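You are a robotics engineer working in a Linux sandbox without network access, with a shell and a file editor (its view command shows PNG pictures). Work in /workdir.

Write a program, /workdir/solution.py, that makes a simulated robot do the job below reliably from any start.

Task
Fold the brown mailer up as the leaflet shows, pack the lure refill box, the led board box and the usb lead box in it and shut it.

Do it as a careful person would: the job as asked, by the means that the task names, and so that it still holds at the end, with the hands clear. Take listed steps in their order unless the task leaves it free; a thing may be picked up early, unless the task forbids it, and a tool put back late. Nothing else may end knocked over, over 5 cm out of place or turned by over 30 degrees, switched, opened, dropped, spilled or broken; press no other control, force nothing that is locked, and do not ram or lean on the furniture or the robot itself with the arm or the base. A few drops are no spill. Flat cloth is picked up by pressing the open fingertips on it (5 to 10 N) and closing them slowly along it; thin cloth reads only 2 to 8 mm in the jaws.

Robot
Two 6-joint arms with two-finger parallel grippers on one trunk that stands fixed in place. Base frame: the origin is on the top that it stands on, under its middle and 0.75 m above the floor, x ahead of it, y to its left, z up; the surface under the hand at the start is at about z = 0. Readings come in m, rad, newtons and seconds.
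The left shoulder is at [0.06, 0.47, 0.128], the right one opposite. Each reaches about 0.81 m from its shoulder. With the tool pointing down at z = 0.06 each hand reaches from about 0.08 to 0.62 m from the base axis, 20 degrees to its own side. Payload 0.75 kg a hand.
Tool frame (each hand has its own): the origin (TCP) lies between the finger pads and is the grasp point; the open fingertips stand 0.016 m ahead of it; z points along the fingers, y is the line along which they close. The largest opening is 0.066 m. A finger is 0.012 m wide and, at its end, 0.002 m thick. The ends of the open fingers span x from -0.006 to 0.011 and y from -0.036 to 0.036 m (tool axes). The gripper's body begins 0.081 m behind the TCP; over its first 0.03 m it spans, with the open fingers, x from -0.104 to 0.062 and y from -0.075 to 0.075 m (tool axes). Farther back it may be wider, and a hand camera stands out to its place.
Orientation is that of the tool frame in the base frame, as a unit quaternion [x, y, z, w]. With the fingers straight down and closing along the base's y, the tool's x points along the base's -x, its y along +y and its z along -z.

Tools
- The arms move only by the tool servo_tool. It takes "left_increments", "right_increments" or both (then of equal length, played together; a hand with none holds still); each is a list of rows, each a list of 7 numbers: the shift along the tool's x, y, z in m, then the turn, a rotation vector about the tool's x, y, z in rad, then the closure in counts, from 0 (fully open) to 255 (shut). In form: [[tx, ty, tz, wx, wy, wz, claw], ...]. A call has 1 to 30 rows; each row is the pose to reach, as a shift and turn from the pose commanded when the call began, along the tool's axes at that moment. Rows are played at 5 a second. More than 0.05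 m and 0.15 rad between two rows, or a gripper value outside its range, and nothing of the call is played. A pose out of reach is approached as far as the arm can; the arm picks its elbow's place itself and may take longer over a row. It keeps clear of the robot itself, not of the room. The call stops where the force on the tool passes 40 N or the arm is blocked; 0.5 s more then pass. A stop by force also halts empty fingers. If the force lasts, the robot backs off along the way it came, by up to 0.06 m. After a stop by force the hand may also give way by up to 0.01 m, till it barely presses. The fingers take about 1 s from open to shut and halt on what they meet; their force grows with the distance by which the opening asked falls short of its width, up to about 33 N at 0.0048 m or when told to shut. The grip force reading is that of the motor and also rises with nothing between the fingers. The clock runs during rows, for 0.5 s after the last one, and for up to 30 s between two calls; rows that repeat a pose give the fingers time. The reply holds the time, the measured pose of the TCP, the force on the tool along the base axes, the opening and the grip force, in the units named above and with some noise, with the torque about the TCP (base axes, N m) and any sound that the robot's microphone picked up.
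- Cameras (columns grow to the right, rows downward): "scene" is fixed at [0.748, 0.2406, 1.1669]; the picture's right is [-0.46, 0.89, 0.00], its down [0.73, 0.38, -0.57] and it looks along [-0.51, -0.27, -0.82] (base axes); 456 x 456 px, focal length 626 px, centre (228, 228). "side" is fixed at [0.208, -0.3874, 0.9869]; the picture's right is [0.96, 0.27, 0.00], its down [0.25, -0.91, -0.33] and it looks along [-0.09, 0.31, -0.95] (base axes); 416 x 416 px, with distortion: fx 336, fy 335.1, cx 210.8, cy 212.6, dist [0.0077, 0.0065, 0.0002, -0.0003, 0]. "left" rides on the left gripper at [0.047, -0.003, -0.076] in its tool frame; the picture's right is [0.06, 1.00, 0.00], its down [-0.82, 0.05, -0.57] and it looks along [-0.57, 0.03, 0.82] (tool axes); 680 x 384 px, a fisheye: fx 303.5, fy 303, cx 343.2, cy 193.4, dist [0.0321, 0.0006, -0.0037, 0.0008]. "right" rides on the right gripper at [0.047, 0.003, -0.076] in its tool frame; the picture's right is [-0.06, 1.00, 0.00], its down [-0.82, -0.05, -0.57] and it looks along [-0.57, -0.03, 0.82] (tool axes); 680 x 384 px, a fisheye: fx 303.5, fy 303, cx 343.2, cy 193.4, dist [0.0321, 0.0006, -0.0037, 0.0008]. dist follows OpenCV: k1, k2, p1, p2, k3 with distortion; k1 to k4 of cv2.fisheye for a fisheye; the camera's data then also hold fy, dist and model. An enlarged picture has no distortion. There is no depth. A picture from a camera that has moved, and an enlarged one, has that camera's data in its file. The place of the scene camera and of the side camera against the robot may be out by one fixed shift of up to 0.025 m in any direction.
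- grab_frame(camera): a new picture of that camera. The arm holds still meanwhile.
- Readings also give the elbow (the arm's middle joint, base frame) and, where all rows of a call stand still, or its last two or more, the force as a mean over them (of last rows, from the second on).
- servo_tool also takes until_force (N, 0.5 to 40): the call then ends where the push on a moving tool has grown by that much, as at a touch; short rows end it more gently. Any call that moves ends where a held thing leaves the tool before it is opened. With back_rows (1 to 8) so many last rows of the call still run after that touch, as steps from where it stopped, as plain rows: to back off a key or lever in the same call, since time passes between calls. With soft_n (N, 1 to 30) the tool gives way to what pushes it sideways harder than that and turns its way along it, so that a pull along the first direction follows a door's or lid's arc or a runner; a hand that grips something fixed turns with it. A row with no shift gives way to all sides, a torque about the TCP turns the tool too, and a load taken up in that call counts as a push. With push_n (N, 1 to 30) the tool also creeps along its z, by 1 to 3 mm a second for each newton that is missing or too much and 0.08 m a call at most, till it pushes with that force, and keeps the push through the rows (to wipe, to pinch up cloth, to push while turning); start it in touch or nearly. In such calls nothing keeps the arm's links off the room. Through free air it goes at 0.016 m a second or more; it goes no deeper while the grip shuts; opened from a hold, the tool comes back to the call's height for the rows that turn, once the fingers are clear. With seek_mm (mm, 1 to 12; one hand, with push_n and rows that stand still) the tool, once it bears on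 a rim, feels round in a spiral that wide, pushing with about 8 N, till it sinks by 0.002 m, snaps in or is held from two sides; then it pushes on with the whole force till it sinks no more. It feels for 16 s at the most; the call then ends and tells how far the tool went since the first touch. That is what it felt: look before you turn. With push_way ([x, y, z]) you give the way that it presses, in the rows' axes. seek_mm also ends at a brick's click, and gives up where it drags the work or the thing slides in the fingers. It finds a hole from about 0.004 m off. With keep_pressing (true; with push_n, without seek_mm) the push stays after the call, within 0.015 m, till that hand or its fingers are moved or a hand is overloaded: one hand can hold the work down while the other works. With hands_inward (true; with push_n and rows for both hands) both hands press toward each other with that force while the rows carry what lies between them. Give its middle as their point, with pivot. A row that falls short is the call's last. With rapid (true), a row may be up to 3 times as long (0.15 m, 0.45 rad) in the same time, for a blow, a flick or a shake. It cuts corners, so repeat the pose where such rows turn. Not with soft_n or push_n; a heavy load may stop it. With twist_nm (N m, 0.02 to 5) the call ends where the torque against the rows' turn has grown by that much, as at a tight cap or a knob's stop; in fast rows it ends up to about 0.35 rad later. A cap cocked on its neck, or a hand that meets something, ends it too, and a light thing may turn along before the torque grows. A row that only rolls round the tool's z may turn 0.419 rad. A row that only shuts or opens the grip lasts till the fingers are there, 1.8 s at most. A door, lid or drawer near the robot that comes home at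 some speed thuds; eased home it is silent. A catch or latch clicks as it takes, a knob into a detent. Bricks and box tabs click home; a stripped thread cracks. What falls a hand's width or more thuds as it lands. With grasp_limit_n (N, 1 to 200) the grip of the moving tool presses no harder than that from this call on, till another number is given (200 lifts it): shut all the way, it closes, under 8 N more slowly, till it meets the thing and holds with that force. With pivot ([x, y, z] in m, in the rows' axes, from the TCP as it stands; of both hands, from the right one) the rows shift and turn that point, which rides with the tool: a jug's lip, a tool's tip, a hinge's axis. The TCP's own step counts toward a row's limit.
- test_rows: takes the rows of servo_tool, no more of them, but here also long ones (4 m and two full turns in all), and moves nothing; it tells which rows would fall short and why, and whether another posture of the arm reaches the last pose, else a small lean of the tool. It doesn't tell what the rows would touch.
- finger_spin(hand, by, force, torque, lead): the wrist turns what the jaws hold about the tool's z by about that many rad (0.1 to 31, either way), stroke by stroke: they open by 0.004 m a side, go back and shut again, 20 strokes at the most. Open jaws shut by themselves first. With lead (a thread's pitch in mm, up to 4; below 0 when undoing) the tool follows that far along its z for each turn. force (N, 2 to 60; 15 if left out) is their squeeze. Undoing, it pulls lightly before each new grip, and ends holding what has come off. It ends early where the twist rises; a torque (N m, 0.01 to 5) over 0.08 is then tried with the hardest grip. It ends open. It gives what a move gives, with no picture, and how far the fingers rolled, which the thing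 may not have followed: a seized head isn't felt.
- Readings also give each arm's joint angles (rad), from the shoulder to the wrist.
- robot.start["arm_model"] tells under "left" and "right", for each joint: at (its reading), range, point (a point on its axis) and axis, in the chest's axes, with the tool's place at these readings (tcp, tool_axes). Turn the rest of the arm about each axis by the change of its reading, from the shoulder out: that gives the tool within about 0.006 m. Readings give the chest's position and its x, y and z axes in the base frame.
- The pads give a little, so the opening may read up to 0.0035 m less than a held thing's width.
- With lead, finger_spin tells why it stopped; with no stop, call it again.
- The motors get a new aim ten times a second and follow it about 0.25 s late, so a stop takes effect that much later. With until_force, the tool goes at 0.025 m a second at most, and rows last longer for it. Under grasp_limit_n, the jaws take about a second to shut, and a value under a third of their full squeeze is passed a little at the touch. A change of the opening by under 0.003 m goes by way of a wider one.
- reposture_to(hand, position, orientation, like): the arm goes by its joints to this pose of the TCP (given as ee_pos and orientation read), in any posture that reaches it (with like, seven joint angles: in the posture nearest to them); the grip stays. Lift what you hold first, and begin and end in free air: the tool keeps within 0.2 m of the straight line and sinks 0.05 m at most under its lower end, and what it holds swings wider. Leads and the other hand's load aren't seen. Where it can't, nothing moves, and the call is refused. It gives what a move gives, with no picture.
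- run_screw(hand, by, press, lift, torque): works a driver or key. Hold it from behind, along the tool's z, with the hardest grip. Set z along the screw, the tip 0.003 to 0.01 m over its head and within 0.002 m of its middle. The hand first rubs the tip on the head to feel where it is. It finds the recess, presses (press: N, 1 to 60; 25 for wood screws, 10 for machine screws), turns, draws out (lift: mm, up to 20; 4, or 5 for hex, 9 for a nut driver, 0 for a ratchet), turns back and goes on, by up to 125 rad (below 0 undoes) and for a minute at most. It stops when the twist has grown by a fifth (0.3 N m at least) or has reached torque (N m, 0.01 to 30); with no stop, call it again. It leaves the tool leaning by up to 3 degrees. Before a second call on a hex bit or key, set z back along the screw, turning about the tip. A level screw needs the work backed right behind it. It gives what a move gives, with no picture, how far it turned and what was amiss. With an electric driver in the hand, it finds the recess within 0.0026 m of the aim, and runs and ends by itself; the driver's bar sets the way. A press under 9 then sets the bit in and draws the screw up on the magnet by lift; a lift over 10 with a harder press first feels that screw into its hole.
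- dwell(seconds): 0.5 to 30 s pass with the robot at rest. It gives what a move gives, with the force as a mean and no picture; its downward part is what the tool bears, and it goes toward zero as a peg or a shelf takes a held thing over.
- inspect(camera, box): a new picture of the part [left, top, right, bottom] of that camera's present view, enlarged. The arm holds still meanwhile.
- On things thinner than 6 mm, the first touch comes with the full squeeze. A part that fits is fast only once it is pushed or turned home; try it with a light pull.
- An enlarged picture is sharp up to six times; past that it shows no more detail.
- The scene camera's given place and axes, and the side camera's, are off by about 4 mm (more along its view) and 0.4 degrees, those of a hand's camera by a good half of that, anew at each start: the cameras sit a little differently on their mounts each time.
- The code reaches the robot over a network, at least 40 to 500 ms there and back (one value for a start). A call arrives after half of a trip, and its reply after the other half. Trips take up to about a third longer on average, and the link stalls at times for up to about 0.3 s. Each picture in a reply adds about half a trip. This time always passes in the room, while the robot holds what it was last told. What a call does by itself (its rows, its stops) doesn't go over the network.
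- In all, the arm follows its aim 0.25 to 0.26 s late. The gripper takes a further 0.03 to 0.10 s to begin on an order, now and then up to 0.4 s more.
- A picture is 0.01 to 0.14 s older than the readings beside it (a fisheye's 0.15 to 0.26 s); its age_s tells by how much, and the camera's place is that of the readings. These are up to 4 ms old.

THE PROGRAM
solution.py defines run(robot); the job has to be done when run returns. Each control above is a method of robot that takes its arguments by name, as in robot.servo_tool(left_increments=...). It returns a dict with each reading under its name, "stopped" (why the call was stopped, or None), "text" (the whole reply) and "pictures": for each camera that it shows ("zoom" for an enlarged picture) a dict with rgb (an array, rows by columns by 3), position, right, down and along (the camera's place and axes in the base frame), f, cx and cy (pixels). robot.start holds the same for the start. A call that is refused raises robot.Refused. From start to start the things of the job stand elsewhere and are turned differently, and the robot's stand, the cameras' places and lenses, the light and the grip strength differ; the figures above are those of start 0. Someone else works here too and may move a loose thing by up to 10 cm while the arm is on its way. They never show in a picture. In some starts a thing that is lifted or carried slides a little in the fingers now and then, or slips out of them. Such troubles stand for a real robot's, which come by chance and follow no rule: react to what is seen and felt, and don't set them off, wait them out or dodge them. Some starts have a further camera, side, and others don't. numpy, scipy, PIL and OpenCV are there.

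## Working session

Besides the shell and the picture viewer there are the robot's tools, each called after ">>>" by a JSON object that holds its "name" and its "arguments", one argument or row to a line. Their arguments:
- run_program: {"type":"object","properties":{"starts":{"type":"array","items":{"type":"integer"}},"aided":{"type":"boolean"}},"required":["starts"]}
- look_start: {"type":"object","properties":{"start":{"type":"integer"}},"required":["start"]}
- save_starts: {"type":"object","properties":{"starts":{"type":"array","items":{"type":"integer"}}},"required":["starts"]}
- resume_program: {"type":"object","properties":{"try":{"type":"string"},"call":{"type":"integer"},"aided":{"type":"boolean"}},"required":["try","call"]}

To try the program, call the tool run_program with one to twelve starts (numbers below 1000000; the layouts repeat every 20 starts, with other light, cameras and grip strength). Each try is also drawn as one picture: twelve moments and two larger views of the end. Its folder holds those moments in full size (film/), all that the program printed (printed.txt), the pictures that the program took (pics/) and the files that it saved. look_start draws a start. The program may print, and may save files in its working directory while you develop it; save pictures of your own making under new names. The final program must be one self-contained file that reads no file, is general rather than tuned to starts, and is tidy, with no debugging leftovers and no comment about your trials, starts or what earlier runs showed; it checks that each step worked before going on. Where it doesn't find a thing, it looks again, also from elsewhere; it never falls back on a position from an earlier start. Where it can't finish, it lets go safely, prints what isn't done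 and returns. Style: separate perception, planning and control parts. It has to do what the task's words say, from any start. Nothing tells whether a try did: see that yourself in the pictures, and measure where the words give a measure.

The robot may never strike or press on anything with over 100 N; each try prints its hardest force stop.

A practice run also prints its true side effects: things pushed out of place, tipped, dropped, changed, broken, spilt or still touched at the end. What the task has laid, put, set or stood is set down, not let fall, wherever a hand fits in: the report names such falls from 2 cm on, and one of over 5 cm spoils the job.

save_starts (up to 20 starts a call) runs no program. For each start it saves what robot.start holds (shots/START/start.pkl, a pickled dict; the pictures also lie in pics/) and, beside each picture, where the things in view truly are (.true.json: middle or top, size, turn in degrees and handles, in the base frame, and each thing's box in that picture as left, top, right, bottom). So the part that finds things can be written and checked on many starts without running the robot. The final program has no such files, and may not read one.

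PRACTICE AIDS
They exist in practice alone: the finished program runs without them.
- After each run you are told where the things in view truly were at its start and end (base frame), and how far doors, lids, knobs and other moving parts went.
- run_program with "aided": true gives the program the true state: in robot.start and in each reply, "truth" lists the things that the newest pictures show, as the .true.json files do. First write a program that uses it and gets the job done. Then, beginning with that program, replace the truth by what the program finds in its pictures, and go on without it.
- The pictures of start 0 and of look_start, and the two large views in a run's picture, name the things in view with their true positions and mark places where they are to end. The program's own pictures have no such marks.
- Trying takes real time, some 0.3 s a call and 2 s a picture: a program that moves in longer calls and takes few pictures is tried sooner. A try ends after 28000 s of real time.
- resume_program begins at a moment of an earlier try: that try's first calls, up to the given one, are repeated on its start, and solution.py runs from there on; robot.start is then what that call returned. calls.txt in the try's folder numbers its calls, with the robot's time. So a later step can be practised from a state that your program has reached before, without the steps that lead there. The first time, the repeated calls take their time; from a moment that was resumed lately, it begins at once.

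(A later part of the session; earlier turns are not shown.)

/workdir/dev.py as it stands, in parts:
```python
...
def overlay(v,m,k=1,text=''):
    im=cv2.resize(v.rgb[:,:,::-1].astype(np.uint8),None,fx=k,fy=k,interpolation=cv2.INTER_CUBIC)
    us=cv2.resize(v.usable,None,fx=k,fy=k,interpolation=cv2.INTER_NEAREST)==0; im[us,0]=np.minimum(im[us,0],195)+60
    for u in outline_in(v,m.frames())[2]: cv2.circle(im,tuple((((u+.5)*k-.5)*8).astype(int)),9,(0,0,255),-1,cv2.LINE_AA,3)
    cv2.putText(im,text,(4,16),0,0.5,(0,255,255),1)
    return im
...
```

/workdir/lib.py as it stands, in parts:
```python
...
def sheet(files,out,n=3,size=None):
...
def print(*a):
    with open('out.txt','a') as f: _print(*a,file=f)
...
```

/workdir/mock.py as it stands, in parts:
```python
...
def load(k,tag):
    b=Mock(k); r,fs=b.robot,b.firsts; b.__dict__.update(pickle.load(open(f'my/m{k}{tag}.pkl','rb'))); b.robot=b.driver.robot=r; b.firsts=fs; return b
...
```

>>> {"name": "run_program", "arguments": {
  "starts": [8,4],
  "aided": true
}}

```text
start 8: the program ran to its end; ended at 597 s after 229 calls; force stops 1, the hardest at 40 N; side effects: none; picture: runs/048_start8/film.png
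truly, at the start (base frame, m): brown mailer middle [0.206, -0.016, 0.002], turned -109.0 degrees; lure refill box middle [0.133, -0.321, 0.02], turned -94.0 degrees; brown mailer inside top [0.21, -0.018, 0.003], turned -109.0 degrees; led board box middle [0.221, -0.322, 0.02], turned -91.0 degrees; usb lead box middle [0.309, -0.322, 0.021], turned -87.0 degrees; spares board middle [0.221, -0.322, 0.006], turned -91.0 degrees; brown mailer right lid wing middle [0.338, -0.172, 0.002], turned to 0.0 degrees (shut 90.0, open 0.0); brown mailer right back ear middle [0.251, -0.153, 0.002], turned to 0.0 degrees (shut 90.0, open 0.0); brown mailer right inner wall middle [0.143, -0.2, 0.002], turned to 0.0 degrees (shut 90.0, open 0.0); brown mailer left inner wall middle [0.269, 0.167, 0.002], turned to 0.0 degrees (shut 90.0, open 0.0); brown mailer right wall top middle [0.154, -0.168, 0.002], turned to 0.0 degrees (shut 90.0, open 0.0); brown mailer right outer wall middle [0.166, -0.135, 0.002], turned to -0.0 degrees (shut 90.0, open 0.0); brown mailer left wall top middle [0.258, 0.135, 0.002], turned to 0.0 degrees (shut 90.0, open 0.0); brown mailer lid middle [0.371, -0.073, 0.002], turned to -0.0 degrees (shut 90.0, open 0.0); brown mailer tuck flap middle [0.449, -0.099, 0.002], turned to -0.0 degrees (shut 90.0, open 0.0); brown mailer back wall middle [0.29, -0.045, 0.002], turned to -0.0 degrees (shut 90.0, open 0.0)
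truly, at the end (base frame, m): brown mailer middle [0.341, 0.016, 0.003], turned 97.0 degrees; lure refill box middle [0.133, -0.321, 0.02], turned -94.0 degrees; brown mailer inside top [0.337, 0.015, 0.005], turned 97.0 degrees; led board box middle [0.221, -0.322, 0.02], turned -91.0 degrees; usb lead box middle [0.309, -0.323, 0.021], turned -87.0 degrees; brown mailer left lid wing middle [0.263, -0.099, 0.117], turned to 0.8 degrees (shut 90.0, open 0.0); spares board middle [0.221, -0.322, 0.006], turned -91.0 degrees; brown mailer tuck flap middle [0.224, 0.002, 0.194], turned to -0.8 degrees (shut 90.0, open 0.0); brown mailer left back ear middle [0.278, -0.104, 0.029], turned to -31.3 degrees (shut 90.0, open 0.0); brown mailer lid middle [0.249, 0.005, 0.116], turned to -0.3 degrees (shut 90.0, open 0.0); brown mailer right lid wing middle [0.236, 0.109, 0.115], turned to 0.8 degrees (shut 90.0, open 0.0)
truly, parts that move: brown mailer right lid wing turns from 90 (shut) to 0 (open) degrees: 0 at the start, -1.6 to 6 on the way, 0.8 at the end; brown mailer right back ear turns from 90 (shut) to 0 (open) degrees: 0 at the start, -41.9 to 0.4 on the way, -20.9 at the end; brown mailer right inner wall turns from 90 (shut) to 0 (open) degrees: 0 at the start, -0.6 to 1.1 on the way, 0.7 at the end; brown mailer left inner wall turns from 90 (shut) to 0 (open) degrees: 0 at the start, -0.1 to 109 on the way, 99.3 at the end; brown mailer right wall top turns from 90 (shut) to 0 (open) degrees: 0 at the start, -0.9 to 1.1 on the way, 0.7 at the end; brown mailer right outer wall turns from 90 (shut) to 0 (open) degrees: -0 at the start, -0.1 to 2.9 on the way, 0.4 at the end; brown mailer left wall top turns from 90 (shut) to 0 (open) degrees: 0 at the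 start, -0.8 to 98.3 on the way, 79.9 at the end; brown mailer lid turns from 90 (shut) to 0 (open) degrees: -0 at the start, -2 to 7.9 on the way, -0.3 at the end

start 4: the program ran to its end; ended at 181 s after 83 calls; force stops 0; side effects: none; picture: runs/048_start4/film.png
truly, at the start (base frame, m): brown mailer middle [0.269, -0.15, 0.002], turned 112.0 degrees; lure refill box middle [0.355, 0.206, 0.02], turned 37.0 degrees; brown mailer inside top [0.265, -0.152, 0.003], turned 112.0 degrees; led board box middle [0.298, 0.272, 0.02], turned 40.0 degrees; usb lead box middle [0.241, 0.339, 0.021], turned 44.0 degrees; brown mailer front wall middle [0.35, -0.117, 0.002], turned to 0.0 degrees (shut 90.0, open 0.0); brown mailer right front ear middle [0.305, -0.011, 0.002], turned to -0.0 degrees (shut 90.0, open 0.0); brown mailer right outer wall middle [0.221, -0.035, 0.002], turned to -0.0 degrees (shut 90.0, open 0.0); brown mailer right wall top middle [0.208, -0.002, 0.002], turned to 0.0 degrees (shut 90.0, open 0.0); brown mailer left front ear middle [0.392, -0.224, 0.002], turned to -0.0 degrees (shut 90.0, open 0.0); brown mailer right inner wall middle [0.195, 0.029, 0.002], turned to 0.0 degrees (shut 90.0, open 0.0); brown mailer right back ear middle [0.145, -0.077, 0.002], turned to 0.0 degrees (shut 90.0, open 0.0); brown mailer back wall middle [0.187, -0.184, 0.002], turned to -0.0 degrees (shut 90.0, open 0.0); brown mailer left outer wall middle [0.316, -0.266, 0.002], turned to -0.0 degrees (shut 90.0, open 0.0); brown mailer left wall top middle [0.329, -0.298, 0.002], turned to 0.0 degrees (shut 90.0, open 0.0); spares board middle [0.298, 0.272, 0.006], turned 40.0 degrees
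truly, at the end (base frame, m): brown mailer middle [0.144, -0.208, 0.002], turned 112.0 degrees; lure refill box middle [0.355, 0.206, 0.02], turned 37.0 degrees; brown mailer inside top [0.14, -0.21, 0.003], turned 112.0 degrees; led board box middle [0.298, 0.272, 0.02], turned 40.0 degrees; usb lead box middle [0.241, 0.339, 0.021], turned 44.0 degrees; brown mailer front wall middle [0.217, -0.179, 0.024], turned to 46.2 degrees (shut 90.0, open 0.0); brown mailer left front ear middle [0.259, -0.286, 0.023], turned to 0.3 degrees (shut 90.0, open 0.0); brown mailer right front ear middle [0.173, -0.073, 0.023], turned to -0.0 degrees (shut 90.0, open 0.0); brown mailer left outer wall middle [0.191, -0.324, 0.002], turned to 0.2 degrees (shut 90.0, open 0.0); brown mailer back wall middle [0.062, -0.241, 0.002], turned to -0.0 degrees (shut 90.0, open 0.0); brown mailer right outer wall middle [0.098, -0.092, 0.002], turned to 0.1 degrees (shut 90.0, open 0.0); brown mailer left wall top middle [0.204, -0.357, 0.002], turned to -0.0 degrees (shut 90.0, open 0.0); brown mailer left back ear middle [0.106, -0.347, 0.002], turned to 0.5 degrees (shut 90.0, open 0.0); brown mailer right wall top middle [0.085, -0.06, 0.002], turned to -0.1 degrees (shut 90.0, open 0.0); brown mailer right back ear middle [0.021, -0.134, 0.002], turned to 0.4 degrees (shut 90.0, open 0.0); brown mailer left inner wall middle [0.216, -0.388, 0.002], turned to -0.0 degrees (shut 90.0, open 0.0)
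truly, parts that move: brown mailer front wall turns from 90 (shut) to 0 (open) degrees: 0 at the start, 0 to 91.2 on the way, 46.2 at the end; brown mailer right front ear turns from 90 (shut) to 0 (open) degrees: -0 at the start, -0 to 0.3 on the way, -0 at the end; brown mailer right outer wall turns from 90 (shut) to 0 (open) degrees: -0 at the start, -0 to 0.3 on the way, 0.1 at the end; brown mailer right wall top turns from 90 (shut) to 0 (open) degrees: 0 at the start, -0.1 to 0 on the way, -0.1 at the end; brown mailer left front ear turns from 90 (shut) to 0 (open) degrees: -0 at the start, -0 to 0.3 on the way, 0.3 at the end; brown mailer right inner wall turns from 90 (shut) to 0 (open) degrees: 0 at the start, 0 to 0 on the way, -0 at the end; brown mailer right back ear turns from 90 (shut) to 0 (open) degrees: 0 at the start, 0 to 0.4 on the way, 0.4 at the end; brown mailer back wall turns from 90 (shut) to 0 (open) degrees: -0 at the start, -0.1 to 0.9 on the way, -0 at the end
```

```bash
cd /workdir; W=165 ./lg 048 8 | grep -v "glance sh"
```

```text
== cal call 2 t=4 cpu=0 |  | [206, -16, 2] -109 t0
 plan ('lift', 'front') 0.12 R:alo=62,asi=0,fli=1 1s
[8] grip r tip [-59.6 -81.8   0.7] err [ 4.  -6.1 -1.3] F [-8. -8. 22.] op 59.8
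[9] raise r tip [-58.2 -79.8   1.9] err [ 5.4 -4.2 -1.3] F [-8. -6. 12.] op 59.6
[10] fold r tip [-58.1 -58.2  19.3] err [  5.2   6.4 -10.4] F [12. -3. 19.] op 45.6
==  call 13 t=30 cpu=2 |  | [223, -20, 2] -109 t0
 plan ('lift', 'front') 0.2 R:alo=62,asi=0,fli=1 0s
[18] grip r tip [-59.5 -78.6   0.3] err [ 4.  -3.1 -2.1] F [-10.  -7.  25.] op 59.5
[19] raise r tip [-58.8 -77.7   2.1] err [ 4.8 -2.2 -1.6] F [-10.  -5.  14.] op 59.1
[20] fold r tip [-58.5 -64.6  26.1] err [ 4.9 -0.5 -3.9] F [13. -6. 23.] op 59.0
== FW=20 call 23 t=55 cpu=3 | FW=21 | [236, -26, 2] -110 t0
 plan ('lift', 'front') 0.02 R:alo=30,asi=0,fli=1 0s
[28] grip r tip [-28.4 -77.3   1.3] err [ 3.2  6.6 -1.7] F [-10.  -1.  13.] op 48.1
[29] fold r tip [-27.5 -66.5  19.5] err [ 4.   6.5 -6.8] F [10. -3. 20.] op 42.5
   TEXT 30 ['stopped in row 2 (right hand): the force on the tool passed its limit at 40 N (the readings are from after the stop); the commanded pose is now the meas
[30] back+open+leave STOPPED r tip [-28.4 -70.5  26. ] err [0. 0. 0.] F [ 4.  0. 10.] op 50.5
== FW=46 call 33 t=71 cpu=3 | FW=47 | [242, -27, 2] -110 t0
 plan ('lift', 'front') 0.0 R:alo=-30,asi=0,fli=1 0s
   anchor 34 right [ -1.48  -2.74 -18.83]
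[39] grip r tip [ 31.3 -68.3   1.9] err [ 3.1  5.9 -1.1] F [-8. -1. 11.] op 26.0
[40] fold r tip [ 31.9 -56.    3.2] err [ 3.4  0.  -1.7] F [15. -7. 28.] op 2.2
== FW=66 call 43 t=92 cpu=4 | FW=67 | [246, -26, 2] -111 t0
 plan ('overfold', 'front') 0.0 R:alo=-45,asi=0,fli=1 0s
[47] set+grip r tip [ 45.6 -55.9   1.2] err [ 2.2  0.5 -1.8] F [-3. -5. 26.] op 65.5
[48] fold r tip [ 46.  -33.4   6.7] err [ 2.5 -2.5 -0.6] F [ 8. -8. 23.] op 15.3
== FW=80 call 52 t=122 cpu=4 | FW=80 | [258, -29, 2] -110 t0
 plan ('overfold', 'front') 0.0 R:alo=-45,asi=0,fli=1 0s
[56] set+grip r tip [ 45.8 -45.9   1.1] err [ 2.4 -1.1 -1.9] F [-5. -6. 25.] op 64.3
[57] fold r tip [ 45.3 -26.7   9.5] err [ 1.9 -6.1  1.5] F [  9. -10.  24.] op 20.0
== FW=88 LFE=-10 call 61 t=150 cpu=5 | FW=88 LFE=-10 RFE=-10 | [265, -29, 2] -111 t0
 plan ('lift', 'back') 0.9 R:azi=45,lea=52,rol=315,fol=0,ris=0 L:alo=-60,asi=12,fli=-1 0s
   anchor 62 left [0.  0.1 0.3]
   TEXT 63 ['left hand out of reach, approached as far as the arm can: row 15 (row 15: the arm would meet the other arm; short by 0.076 m and 0.105 rad)']
   TEXT 64 ['left hand out of reach, approached as far as the arm can: row 1 (row 1: the arm would meet the other arm; short by 0.008 m and 0.017 rad)']
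  no travel ['left', 'right'] ((25,),)
   TEXT 66 ["left hand out of reach, approached as far as the arm can: row 8 (row 8: the arm can't take that pose from this posture; short by 0.049 m and 0.105 rad)"
  no travel ['left', 'right'] ()
   anchor 70 left [-0.8  -0.67 -0.26]
[78] set+grip l tip [ 59.9 -59.2  41. ] err [-1.7 -1.1 -3.8] F [-5. -4. -0.] op 1.8
[79] rock l tip [ 48.5 -55.6  98. ] err [-2.4  2.4 -8.6] F [ 5.  4. -0.] op 1.8
[81] down l tip [ 61.8 -63.5  41.1] err [ 0.2 -5.2 -3.7] F [-9. -8.  3.] op 1.9
[82] shift l tip [ 64.3 -35.3   4.1] err [ 2.6 -6.6 -0.5] F [ 7.  2. 25.] op 66.1
[83] fold r tip [ 95.2  43.3 135.6] err [  3.  -25.5   0.3] F [-4.  5.  0.] op 0.4
== FW=90 BW=43 LFE=-10 RFE=-11 call 89 t=220 cpu=8 | BW=43 FW=88 LFE=-10 RFE=-10 | [255, -15, 2] -108 t0
 plan ('overfold', 'back') 1.44 R:azi=45,lea=58,rol=90,fol=0,ris=0 L:x=-158,y=0,azi=180,lea=40,rol=0 1s
[95] set+grip l tip [-160.     0.4    3.4] err [-0.6  0.3 -2.3] F [ 5.  6. 25.] op 59.7
[98] fold r tip [53.3  7.4 36.5] err [-0.5 -4.   7.1] F [-1.  7. 26.] op 0.4
== FW=82 BW=90 LFE=-8 LBE=22 RFE=-10 RBE=56 call 104 t=264 cpu=13 | BW=90 FW=88? LBE=-24 LFE=-10 RBE=-22 RFE=-10? | [252, -14, 2] -109 t0
 plan ('fold', ('back ear', 1)) 1.75 R:azi=300,lea=44,rol=0,fol=0.3,ris=20 L:x=-150,y=0,azi=180,lea=16,rol=0 1s
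  [108] NO sh0.59 mv [ 0.6 -0.1 -0.1] BAD LBE=21/-24 RBE=55/-22 BW~90 LBE~90 RBE~90
[114] set+grip l tip [-152.3   -1.     2.4] err [-0.7 -1.  -1.8] F [ 7. 10. 24.] op 51.9
[116] fold r tip [50.5 42.2 26.8] err [-1.3  1.1 -1.2] F [ 5. -0. -0.] op 0.4
  [121] NO sh0.74 mv [-1.5 -1.6  0.3] BAD LBE=78/-24 RBE=38/-22 LBE~90 RBE~90 RIW~90
  [132] seen sh0.78 mv [-1.  -3.6  0.1] BAD LBE=98/-24 RBE=107/-22 BW~90 LBE~90 RBE~90
== FW=83 BW=88 LFE=-10 LBE=97 RFE=-9 RBE=106 call 132 t=348 cpu=53 | BW=88 FW=83 LBE=-24? LFE=-10? RBE=-22 RFE=-10 | [251, -12, 2] -108 t0
 plan ('fold', ('front ear', -1)) 0.69 L:asi=90,swi=0,fli=-1 R:x=150,y=-20,azi=60,lea=0,rol=0 0s
[138] set+grip r tip [153.  -17.9   1.6] err [ 2.   0.5 -1.4] F [-9. -0. 30.] op 51.5
[140] fold l tip [-53.3 -55.7  31.4] err [ 0.8 -0.1 -0.5] F [-4. -3.  1.] op 10.4
== FW=87 BW=88 LBE=97 RFE=-10 RBE=97 call 145 t=385 cpu=57 | BW=88? FW=88 LBE=-24? LFE=2 RBE=-22 RFE=-11 | [254, -16, 2] -110 t0
 plan ('fold', ('front ear', -1)) 0.69 L:asi=90,swi=0,fli=-1 R:x=150,y=-20,azi=90,lea=0,rol=180 0s
  no travel ['right', 'left'] ((25,),)
[153] set+grip r tip [150.7 -22.4   1.7] err [ 0.7 -0.7 -1.3] F [-3. -5. 33.] op 51.3
[155] fold l tip [-55.1 -49.5  34.5] err [-1.6  5.1  2.9] F [-7. -0.  1.] op 8.5
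== FW=77 BW=88 LFE=96 LBE=97 LLW=5 RFE=-10 RBE=97 call 160 t=426 cpu=67 | BW=88? FW=77 LBE=-24? LFE=95 RBE=-22 RFE=-12 | [261, -22, 2] -113 t0
 plan ('fold', ('front ear', 1)) 1.55 R:asi=105,swi=28,fli=1 L:x=-150,y=-20,azi=180,lea=16,rol=0 0s
[166] set+grip l tip [-152.6  -22.5    2.4] err [-0.9 -2.4 -1.8] F [ 3.  6. 26.] op 52.1
[169] fold r tip [ 54.1 -56.8  30.9] err [-0.1  1.7 -0.4] F [ 7.  1. -0.] op 10.6
== FW=81 BW=88 LFE=96 LBE=99 LLW=5 RFE=95 RBE=99 call 174 t=462 cpu=68 | BW=88? FW=82 LBE=-24 LFE=95 RBE=-22? RFE=94 | [261, -21, 2] -112 t0
 slide L:alo=-40,asi=0,fli=1 [ 258.7  -26.9 -112.5] -> [338.7  13.1  97.5] 16
  [177] NO sh0.48 mv [-1.3 -0.8 -0.1] BAD LLW=5/1 RBE=99/-22 BW~90 RBE~90
[182] set+grip l tip [ 39.4 -59.6  48.1] err [1.  3.2 4.1] F [-3. -2.  1.] op 2.4
 plan ('roll', ('inner', -1)) 0.35 R:alo=-12,asi=0,fli=-1 L:alo=-60,asi=-12,fli=-1 5s
[193] set+grip l tip [ 60.7 -63.5  45.1] err [-0.9 -1.4  1.3] F [ 4.  3. -0.] op 2.4
[194] rock l tip [ 69.5 -62.4  63.7] err [ 1.9 -0.5 -7. ] F [-5. -4. -1.] op 2.4
[196] down l tip [ 62.5 -57.4  44.6] err [ 0.9 -0.9  0.5] F [-5. -4.  9.] op 2.4
[197] raise r tip [-111.1  -15.8   77. ] err [-2.9 -2.   0.3] F [-5.  4.  3.] op 55.1
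[198] fold r tip [-79.8 -18.5  57.6] err [-2.1 -4.5  8.6] F [-8.  6. 10.] op 40.8
[201] finish r tip [-82.3 -14.5  19.7] err [-0.3 -0.9  1.3] F [-3.  5.  2.] op 36.7
    snap 202 | BW=74 FW=90 LBE=-36 LFE=90 LIW=51 LOW=89 LWT=98 RBE=-21? RFE=94 | [343, 12, 3] 96 t1
[203] clamp r tip [-88.7 -14.7  15.6] err [ 1.1 -0.9  0.1] F [ 5. -5.  3.] op 8.4
   HEARD 205 {'heard': 'click, click'}
   TEXT 205 ['heard: click, click']
[205] latch r tip [-91.2 -15.2  14.7] err [-1.2 -1.6 -0.8] F [ 5. -4.  7.] op 8.6
  [210] NO sh0.48 mv [-1.   0.1 -0.4] BAD BW=87/72 LBE=91/-31 LWT=61/80 LIW=121/99 L~90 TF~90 LFE~14 LBE~14 LLW~90 LIW~8 RBE~90 RLW~90
  [229] seen sh0.58 mv [-0.2  1.9 -0.6] BAD BW=88/72 LBE=91/-31 LWT=58/80 RBE=34/-21 L~90 TF~90 LLW~90 LIW~4 RBE~90 RLW~90
10, in run
dev.Trouble: the mailer cannot be made out
```

```bash
cd /workdir; W=165 ./lg 048 4 | grep -v "glance sh"
```

```text
== cal call 2 t=4 cpu=1 |  | [269, -150, 2] 112 t0
 plan ('lift', 'front') 0.36 R:alo=-62,asi=0,fli=-1 1s
[8] grip r tip [ 59.6 -74.6   1.2] err [-3.9  1.2 -0.8] F [ 4. -9. 25.] op 59.8
[9] raise r tip [ 58.8 -73.6   2.2] err [-4.8  2.1 -1. ] F [ 4. -8. 10.] op 59.8
[10] fold r tip [ 61.8 -54.9  20.5] err [-2.2  9.7 -9.3] F [-1. -2. 17.] op 45.5
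==  call 13 t=29 cpu=2 |  | [252, -160, 2] 112 t0
 plan ('lift', 'front') 0.37 R:alo=-62,asi=0,fli=-1 0s
[18] grip r tip [ 59.2 -73.8   1.7] err [-4.4  1.9 -0.8] F [-0. -4. 27.] op 59.2
[19] raise r tip [ 58.8 -73.2   2.6] err [-4.8  2.4 -1.1] F [ 4. -9. 12.] op 59.2
[20] fold r tip [ 58.1 -54.1  20.2] err [-5.7 10.  -9.8] F [-2. -1. 19.] op 44.9
==  call 23 t=53 cpu=3 |  | [234, -169, 2] 113 t0
 plan ('lift', 'front') 0.38 R:alo=-62,asi=0,fli=-1 0s
[28] grip r tip [ 61.2 -74.    0.8] err [-2.4  1.7 -1.1] F [ 3. -7. 27.] op 59.2
[29] raise r tip [ 60.1 -72.5   1.9] err [-3.5  3.2 -1. ] F [ 4. -7. 10.] op 58.9
[30] fold r tip [ 59.6 -54.2  20.3] err [-4.1 10.3 -9.4] F [ 1. -1. 17.] op 45.4
==  call 33 t=76 cpu=3 |  | [217, -180, 2] 113 t0
 plan ('lift', 'front') 0.4 R:alo=-30,asi=-16,fli=-1 0s
[38] grip r tip [ 30.1 -75.1   1.2] err [-1.5  0.7 -1.4] F [-1. -4. 25.] op 58.6
[39] raise r tip [ 30.  -73.6   2.7] err [-1.8  2.  -1.8] F [ 3. -8.  9.] op 57.8
[40] fold r tip [ 29.6 -56.6  20.4] err [ -2.2   8.8 -10.3] F [ 2. -2. 15.] op 45.6
==  call 43 t=99 cpu=4 |  | [199, -189, 2] 113 t0
 plan ('lift', 'front') 0.4 R:alo=-30,asi=-16,fli=-1 0s
[48] grip r tip [ 29.1 -73.8   1.2] err [-2.6  1.9 -1.9] F [ 1. -7. 27.] op 60.0
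[49] raise r tip [ 29.3 -73.9   2.7] err [-2.5  1.8 -1.6] F [ 3. -8.  8.] op 60.0
[50] fold r tip [ 28.7 -56.8  20.5] err [ -3.1   8.1 -10.6] F [ 2. -3. 14.] op 46.0
==  call 53 t=122 cpu=4 |  | [176, -200, 2] 113 t0
 plan ('lift', 'front') 0.9 R:alo=30,asi=-32,fli=-1 0s
[58] grip r tip [-29.4 -73.1   1.8] err [-1.1  2.6 -2.8] F [-0. -5. 31.] op 59.2
[59] raise r tip [-29.3 -73.    3.4] err [-1.1  2.6 -2.4] F [-1. -5. 14.] op 59.3
[60] fold r tip [-29.3 -55.1  20.8] err [ -1.    9.8 -11.7] F [ 2. -1. 16.] op 45.3
== FW=3 call 63 t=146 cpu=5 | FW=4 | [160, -204, 2] 112 t0
 plan ('lift', 'front') 0.92 R:alo=30,asi=-32,fli=-1 0s
[68] grip r tip [-30.7 -73.3   2. ] err [-2.3  2.3 -2.2] F [-1. -4. 28.] op 59.7
[69] raise r tip [-30.5 -73.2   3. ] err [-2.2  2.4 -2. ] F [-1. -5. 12.] op 59.3
[70] fold r tip [-29.8 -60.3  26. ] err [-1.5  5.2 -6.2] F [ 1. -2. 22.] op 58.6
== FW=23 call 73 t=163 cpu=5 | FW=24 | [145, -210, 2] 111 t0
 plan ('lift', 'front') 0.98 R:alo=30,asi=-32,fli=-1 0s
[78] grip r tip [-28.  -78.7   3.2] err [ 0.2  4.3 -1.9] F [-1. -2. 10.] op 45.4
   TEXT 79 ['stopped in row 2 (right hand): the held thing left the tool; the commanded pose is now the measured one']
[80] fold r tip [-26.1 -67.5  19.6] err [ 2.2  5.5 -8.8] F [-1.  3. 31.] op 42.4
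== FW=42 call 83 t=180 cpu=6 | FW=46 | [144, -208, 2] 112 t0
dev.Trouble: dev: stuck
```

```bash
cd /workdir; W=120 ./lg 045 4 | grep -v "glance\|plan" | head -64
```

```text
TRIAL front 3 4 4 15 (4, 6, 8, 10, 12)
   grip     wall   0.0 op 65.2 A -16.2  2.3 B  49.0 -0.6 F [ 1. -4. 21.] g 4.2
   2        wall   1.5 op 64.8 A -17.2  2.4 B  47.6  1.3 F [  4. -10.  11.] g 3.4
   4        wall   3.5 op 64.7 A -19.2  2.3 B  45.5  3.3 F [ 4. -9. 11.] g 3.1
   6        wall   5.0 op 64.7 A -19.2  2.4 B  45.5  5.0 F [ 5. -9.  9.] g 3.2
   8        wall   7.4 op 64.5 A -20.0  2.5 B  44.3  7.7 F [ 5. -8. 10.] g 3.3
   10       wall   8.8 op 64.5 A -21.0  2.4 B  43.1  9.3 F [ 4. -9.  9.] g 2.5
   12       wall  10.9 op 64.4 A -21.3  2.5 B  42.5 11.6 F [ 4. -8. 10.] g 3.1
TRIAL front 3 6 6 15 (7, 9, 11, 13)
   grip     wall   0.0 op 64.6 A -15.4  2.1 B  49.1 -0.6 F [ 2. -7. 24.] g 6.1
   2        wall   1.5 op 64.1 A -17.4  2.2 B  46.7  1.0 F [ 4. -8.  9.] g 4.3
   7        wall   6.0 op 63.2 A -18.0  2.4 B  45.1  5.9 F [ 4. -9.  9.] g 6.3
   9        wall   7.8 op 63.1 A -19.1  2.6 B  43.8  8.3 F [ 5. -9.  9.] g 5.5
   11       wall   9.9 op 63.0 A -19.4  2.5 B  43.1 10.4 F [ 4. -8. 11.] g 6.7
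   13       wall  11.4 op 62.9 A -20.4  2.7 B  41.8 12.6 F [ 4. -8.  8.] g 4.8
TRIAL front 3 7.5 12 15 (5, 10, 13)
   grip     wall   0.0 op 63.1 A -15.2  3.1 B  47.9  0.6 F [ 1. -6. 26.] g 5.9
   2        wall   1.4 op 62.0 A -17.1  3.2 B  44.9  2.3 F [ 4. -9. 10.] g 6.7
   5        wall   4.1 op 58.3 A -16.1  3.4 B  42.2  5.3 F [ 5. -9.  8.] g 9.3
   10       wall   8.2 op 57.6 A -17.2  3.6 B  40.1  9.6 F [ 4. -8.  8.] g 7.0
   13       wall  10.8 op 57.3 A -17.8  4.1 B  38.8 12.9 F [ 4. -8. 10.] g 6.9
TRIAL front 3 7.5 12 23 (5, 10, 13)
   grip     wall   0.0 op 64.5 A -16.0  3.0 B  48.4  0.5 F [ 0. -4. 35.] g 4.6
   2        wall   1.5 op 64.1 A -16.9  2.8 B  47.2  2.1 F [  4. -10.  15.] g 7.4
   5        wall   4.0 op 63.1 A -18.0  3.2 B  45.1  5.1 F [  5. -10.  14.] g 11.2
   10       wall   8.0 op 60.9 A -20.0  3.4 B  40.5  9.9 F [ 3. -9. 15.] g 12.5
   13       wall  10.9 op 60.9 A -20.1  3.1 B  40.0 12.5 F [  3. -10.  14.] g 12.2
TRIAL front 3 7.5 20 23 (5, 10, 13)
   TEXT 81 ['stopped in row 11 (right hand): the force on the tool passed its limit at 44 N (the readings are from after
[81] set STOPPED r tip [-28.4 -72.4   2.2] err [0. 0. 0.] F [1. 0. 5.] op 65.4
   grip     wall   0.0 op 65.4 A -16.7  4.3 B  48.6  1.8 F [1. 0. 5.] g 0.1
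   2        wall   0.3 op 65.0 A -16.5  3.8 B  48.5  2.0 F [ 1. -3. 37.] g 12.4
   5        wall   4.6 op 61.6 A -13.5  4.2 B  48.1  6.6 F [-3. -4. 14.] g 12.2
   10       wall   8.7 op 60.2 A -13.2  4.2 B  46.6 11.0 F [-1. -7. 15.] g 8.9
   13       wall  11.5 op 60.2 A -13.3  4.1 B  46.1 13.9 F [ 0. -7. 14.] g 8.9
TRIAL front 3 7.5 9 23 (8, 11, 14, 17, 20, 26)
   grip     wall   0.1 op 65.7 A -14.0  4.0 B  51.7  1.7 F [-0. -3. 36.] g 7.0
   2        wall   1.6 op 65.4 A -13.9  3.9 B  51.5  3.2 F [-0. -7. 16.] g 6.4
   8        wall   7.8 op 65.1 A -14.7  3.9 B  50.2 10.0 F [ 0. -7. 15.] g 7.1
   11       wall  10.2 op 65.1 A -14.7  4.1 B  49.8 12.6 F [-0. -9. 14.] g 6.9
   14       wall  13.4 op 64.8 A -14.7  4.1 B  49.0 15.9 F [ 0. -6. 14.] g 8.1
   17       wall  16.3 op 64.7 A -14.8  4.4 B  48.2 19.1 F [ 0. -7. 14.] g 7.6
   20       wall  19.4 op 64.4 A -15.0  4.6 B  46.8 22.5 F [ 1. -9. 14.] g 7.8
   26       wall   4.1 op 52.8 A -16.0  4.6 B  33.0 24.1 F [ 0. -2. 14.] g 0.0
TRIAL ('wing', -1) 3 7.5 9 18 (8, 14, 20, 30)
 slide R:x=40,y=20,azi=0,lea=0,rol=240 [ 173.9 -197.4  116.5] -> [353.9 -97.4 116.5] 10
   grip     wall   0.3 op 65.5 A -17.6  2.5 B  47.8  0.2 F [-11.   1.  35.] g 6.8
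   2        wall   2.1 op 65.3 A -21.4  2.7 B  43.9  1.9 F [-10.   6.  17.] g 6.0
   8        wall   9.1 op 64.6 A -22.3  2.6 B  42.1  8.4 F [-8.  7. 16.] g 7.3
   14       wall  15.1 op 64.4 A -23.7  3.1 B  39.6 15.1 F [-9.  6. 14.] g 7.8
   20       wall  22.8 op 63.6 A -24.3  3.2 B  36.5 21.8 F [-9.  4. 15.] g 7.9
   30       wall  34.3 op 62.7 A -25.3  3.6 B  30.9 31.5 F [-9.  5. 18.] g 7.0
```

```bash
cd /workdir; python3 - <<'EOF'
from exp import *
V,m,s0,s,tr=pickle.load(open('runs/048_start8/o104.pkl','rb'))
ims=[overlay(v,s,1,v.source) for v in V]
V,m,s0,s,tr=pickle.load(open('runs/048_start8/o229.pkl','rb'))
ims+=[overlay(v,s,1,v.source) for v in V[:6]]
sheet(ims,n=3,H=380); print(len(V))
EOF
```

```text
8
```

View /workdir/my/g.png

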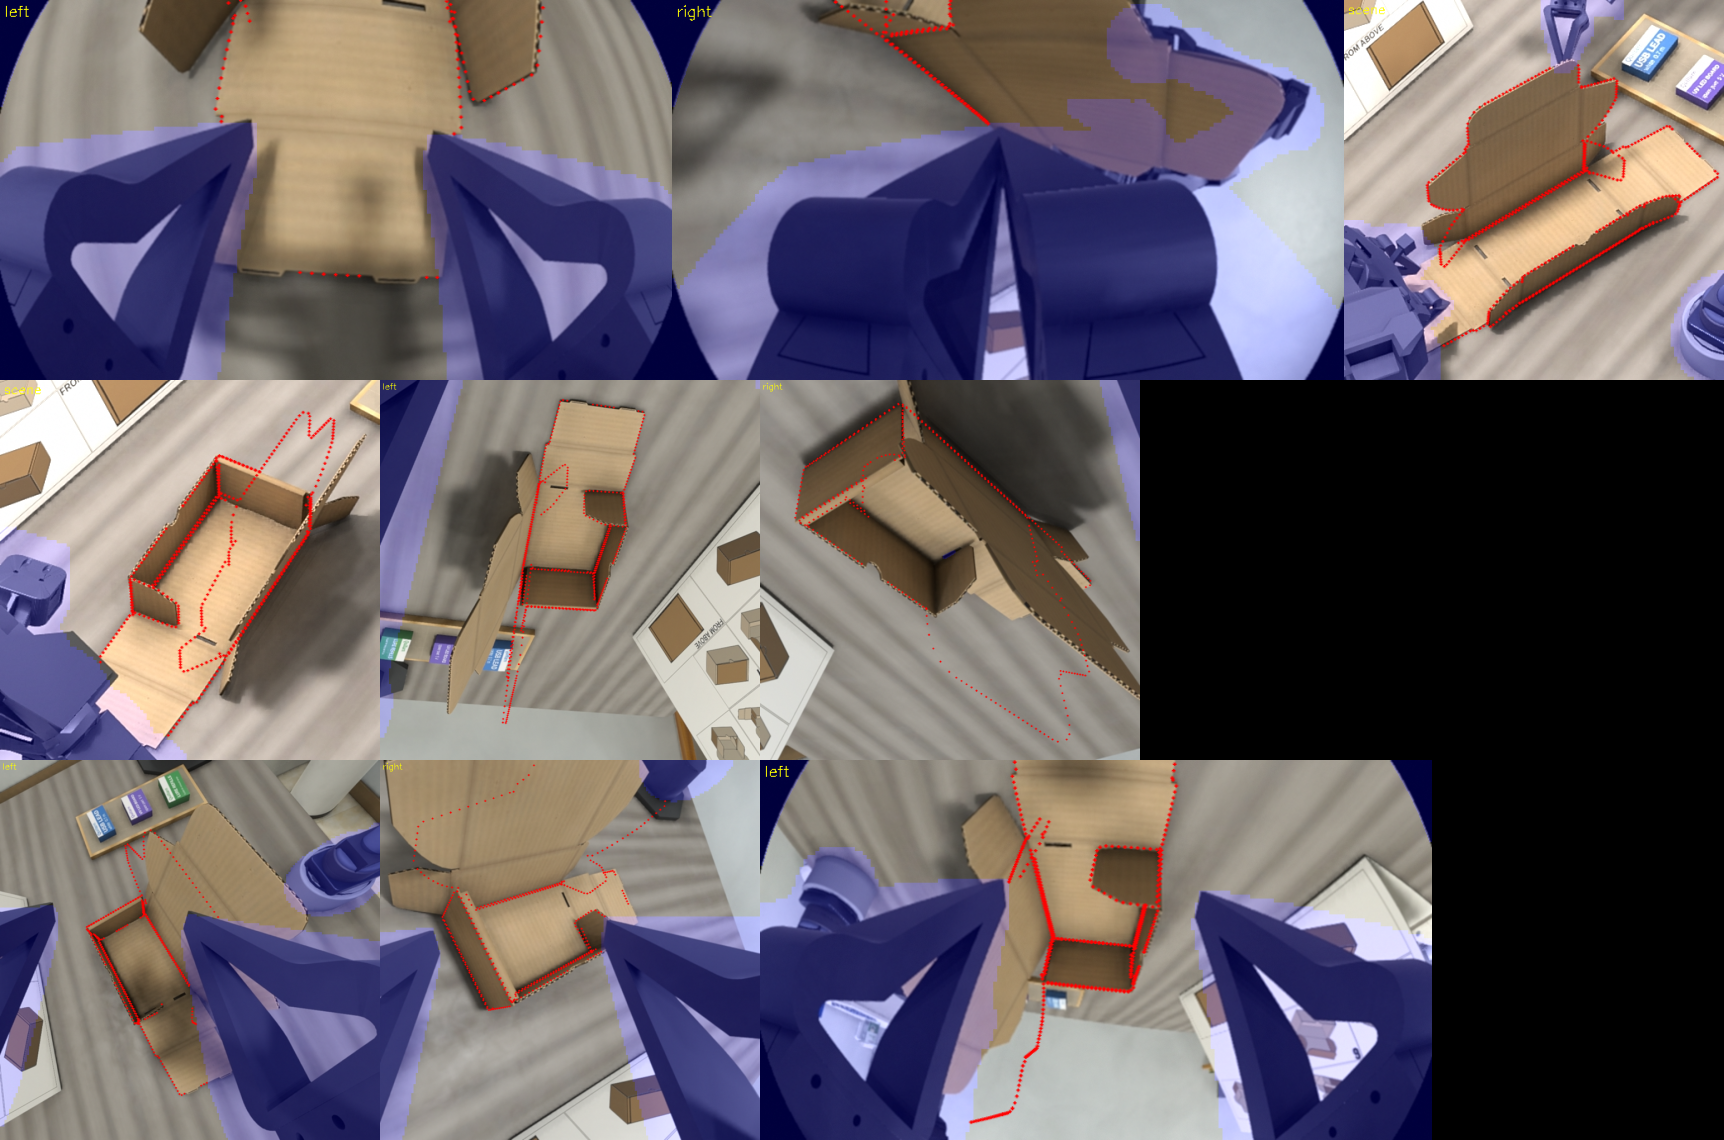

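```bash
cd /workdir; ls; wc -l src/*.py; cat solution.py; cat dev.py | head -80; nproc
```

```text
__pycache__
ctl.py
dev.py
ed.py
exp.py
harness.py
id1.py
lg
lib.py
mock.py
my
o
ortho.py
pics
runs
shots
solution.py
src
start0
t1.py
t2.py
t3.py
t4.py
t5.py
t6.py
t7.py
t8.py
t9.py
   123 src/a_geometry.py
    93 src/b_mailer.py
   173 src/c_robot.py
   518 src/d_vision.py
   199 src/e_planning.py
   651 src/e_strokes.py
    84 src/e_tslides.py
   180 src/e_umoves.py
   189 src/f_control.py
   272 src/g_bench.py
   209 src/h_job.py
  2691 total
import sys; sys.path.insert(0,'/workdir')
from exp import *
@guarded
def run(robot):
    full=abs(robot.start['pictures']['scene']['position'][0]+0.3807)<.002
    b=begin(robot,cls=Dev); b.survey(); mark(b,'cal'); b.robot.real=time.time()+2700
    b.patience={('lift','front'):8,('lift','back'):3,'roll':1,'fold':3,'seat':2,'close':2}; b.robot.until=900
    if full:
        b.snaps={'finish'}
        b.work_off(lambda sh:(b.snaps.add('fold') if b.agenda.tries['right','back'] else None) or b.agenda.walls(sh)); late(b)
    else:
        dev.folding_tuck=bare_tuck
        b.work_off(only_walls(b)); late(b)
import glob,os,pickle,json,sys
for _f in sorted(glob.glob('/workdir/src/*.py')): exec(compile(open(_f).read(),_f,'exec'))
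np.set_printoptions(precision=2,suppress=True,linewidth=200)
def sheet(ims,out='/workdir/my/g.png',n=2,H=None):
    H=H or max(i.shape[0] for i in ims)
    ims=[cv2.resize(i,(int(i.shape[1]*H/i.shape[0]),H),interpolation=cv2.INTER_AREA) if i.shape[0]!=H else i for i in ims]
    rows=[np.hstack(ims[i:i+n]) for i in range(0,len(ims),n)]; W=max(r.shape[1] for r in rows)
    cv2.imwrite(out,np.vstack([np.pad(r,((0,0),(0,W-r.shape[1]),(0,0))) for r in rows]))
def overlay(v,m,k=1,text=''):
    im=cv2.resize(v.rgb[:,:,::-1].astype(np.uint8),None,fx=k,fy=k,interpolation=cv2.INTER_CUBIC)
    us=cv2.resize(v.usable,None,fx=k,fy=k,interpolation=cv2.INTER_NEAREST)==0; im[us,0]=np.minimum(im[us,0],195)+60
    for u in outline_in(v,m.frames())[2]: cv2.circle(im,tuple((((u+.5)*k-.5)*8).astype(int)),9,(0,0,255),-1,cv2.LINE_AA,3)
    cv2.putText(im,text,(4,16),0,0.5,(0,255,255),1)
    return im
def truth_of(s):
    D={}
    for c in('scene','side','left','right'):
        T=json.load(open(f'/workdir/shots/{s}/pics/000_{c}.true.json'))
        for t in (T if isinstance(T,list) else T['things']): D[t['name']]=t
    return D
def tpose(t): return planar(1000*t['centre'][0],1000*t['centre'][1],rad(t['yaw']))
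def xyt(T): return vec(T[0,3],T[1,3],np.degrees(heading(T))).round(1)
def wire(im,v,T,pts,col,k=1):
    P=apply(T,pts); P=np.concatenate([np.linspace(a,b,8) for a,b in zip(P,np.roll(P,-1,0))])
    cv2.polylines(im,[(((v.project(P)+.5)*k-.5)*8).clip(-2e4,2e4).astype(np.int32)],True,col,1,cv2.LINE_AA,3)
2
```

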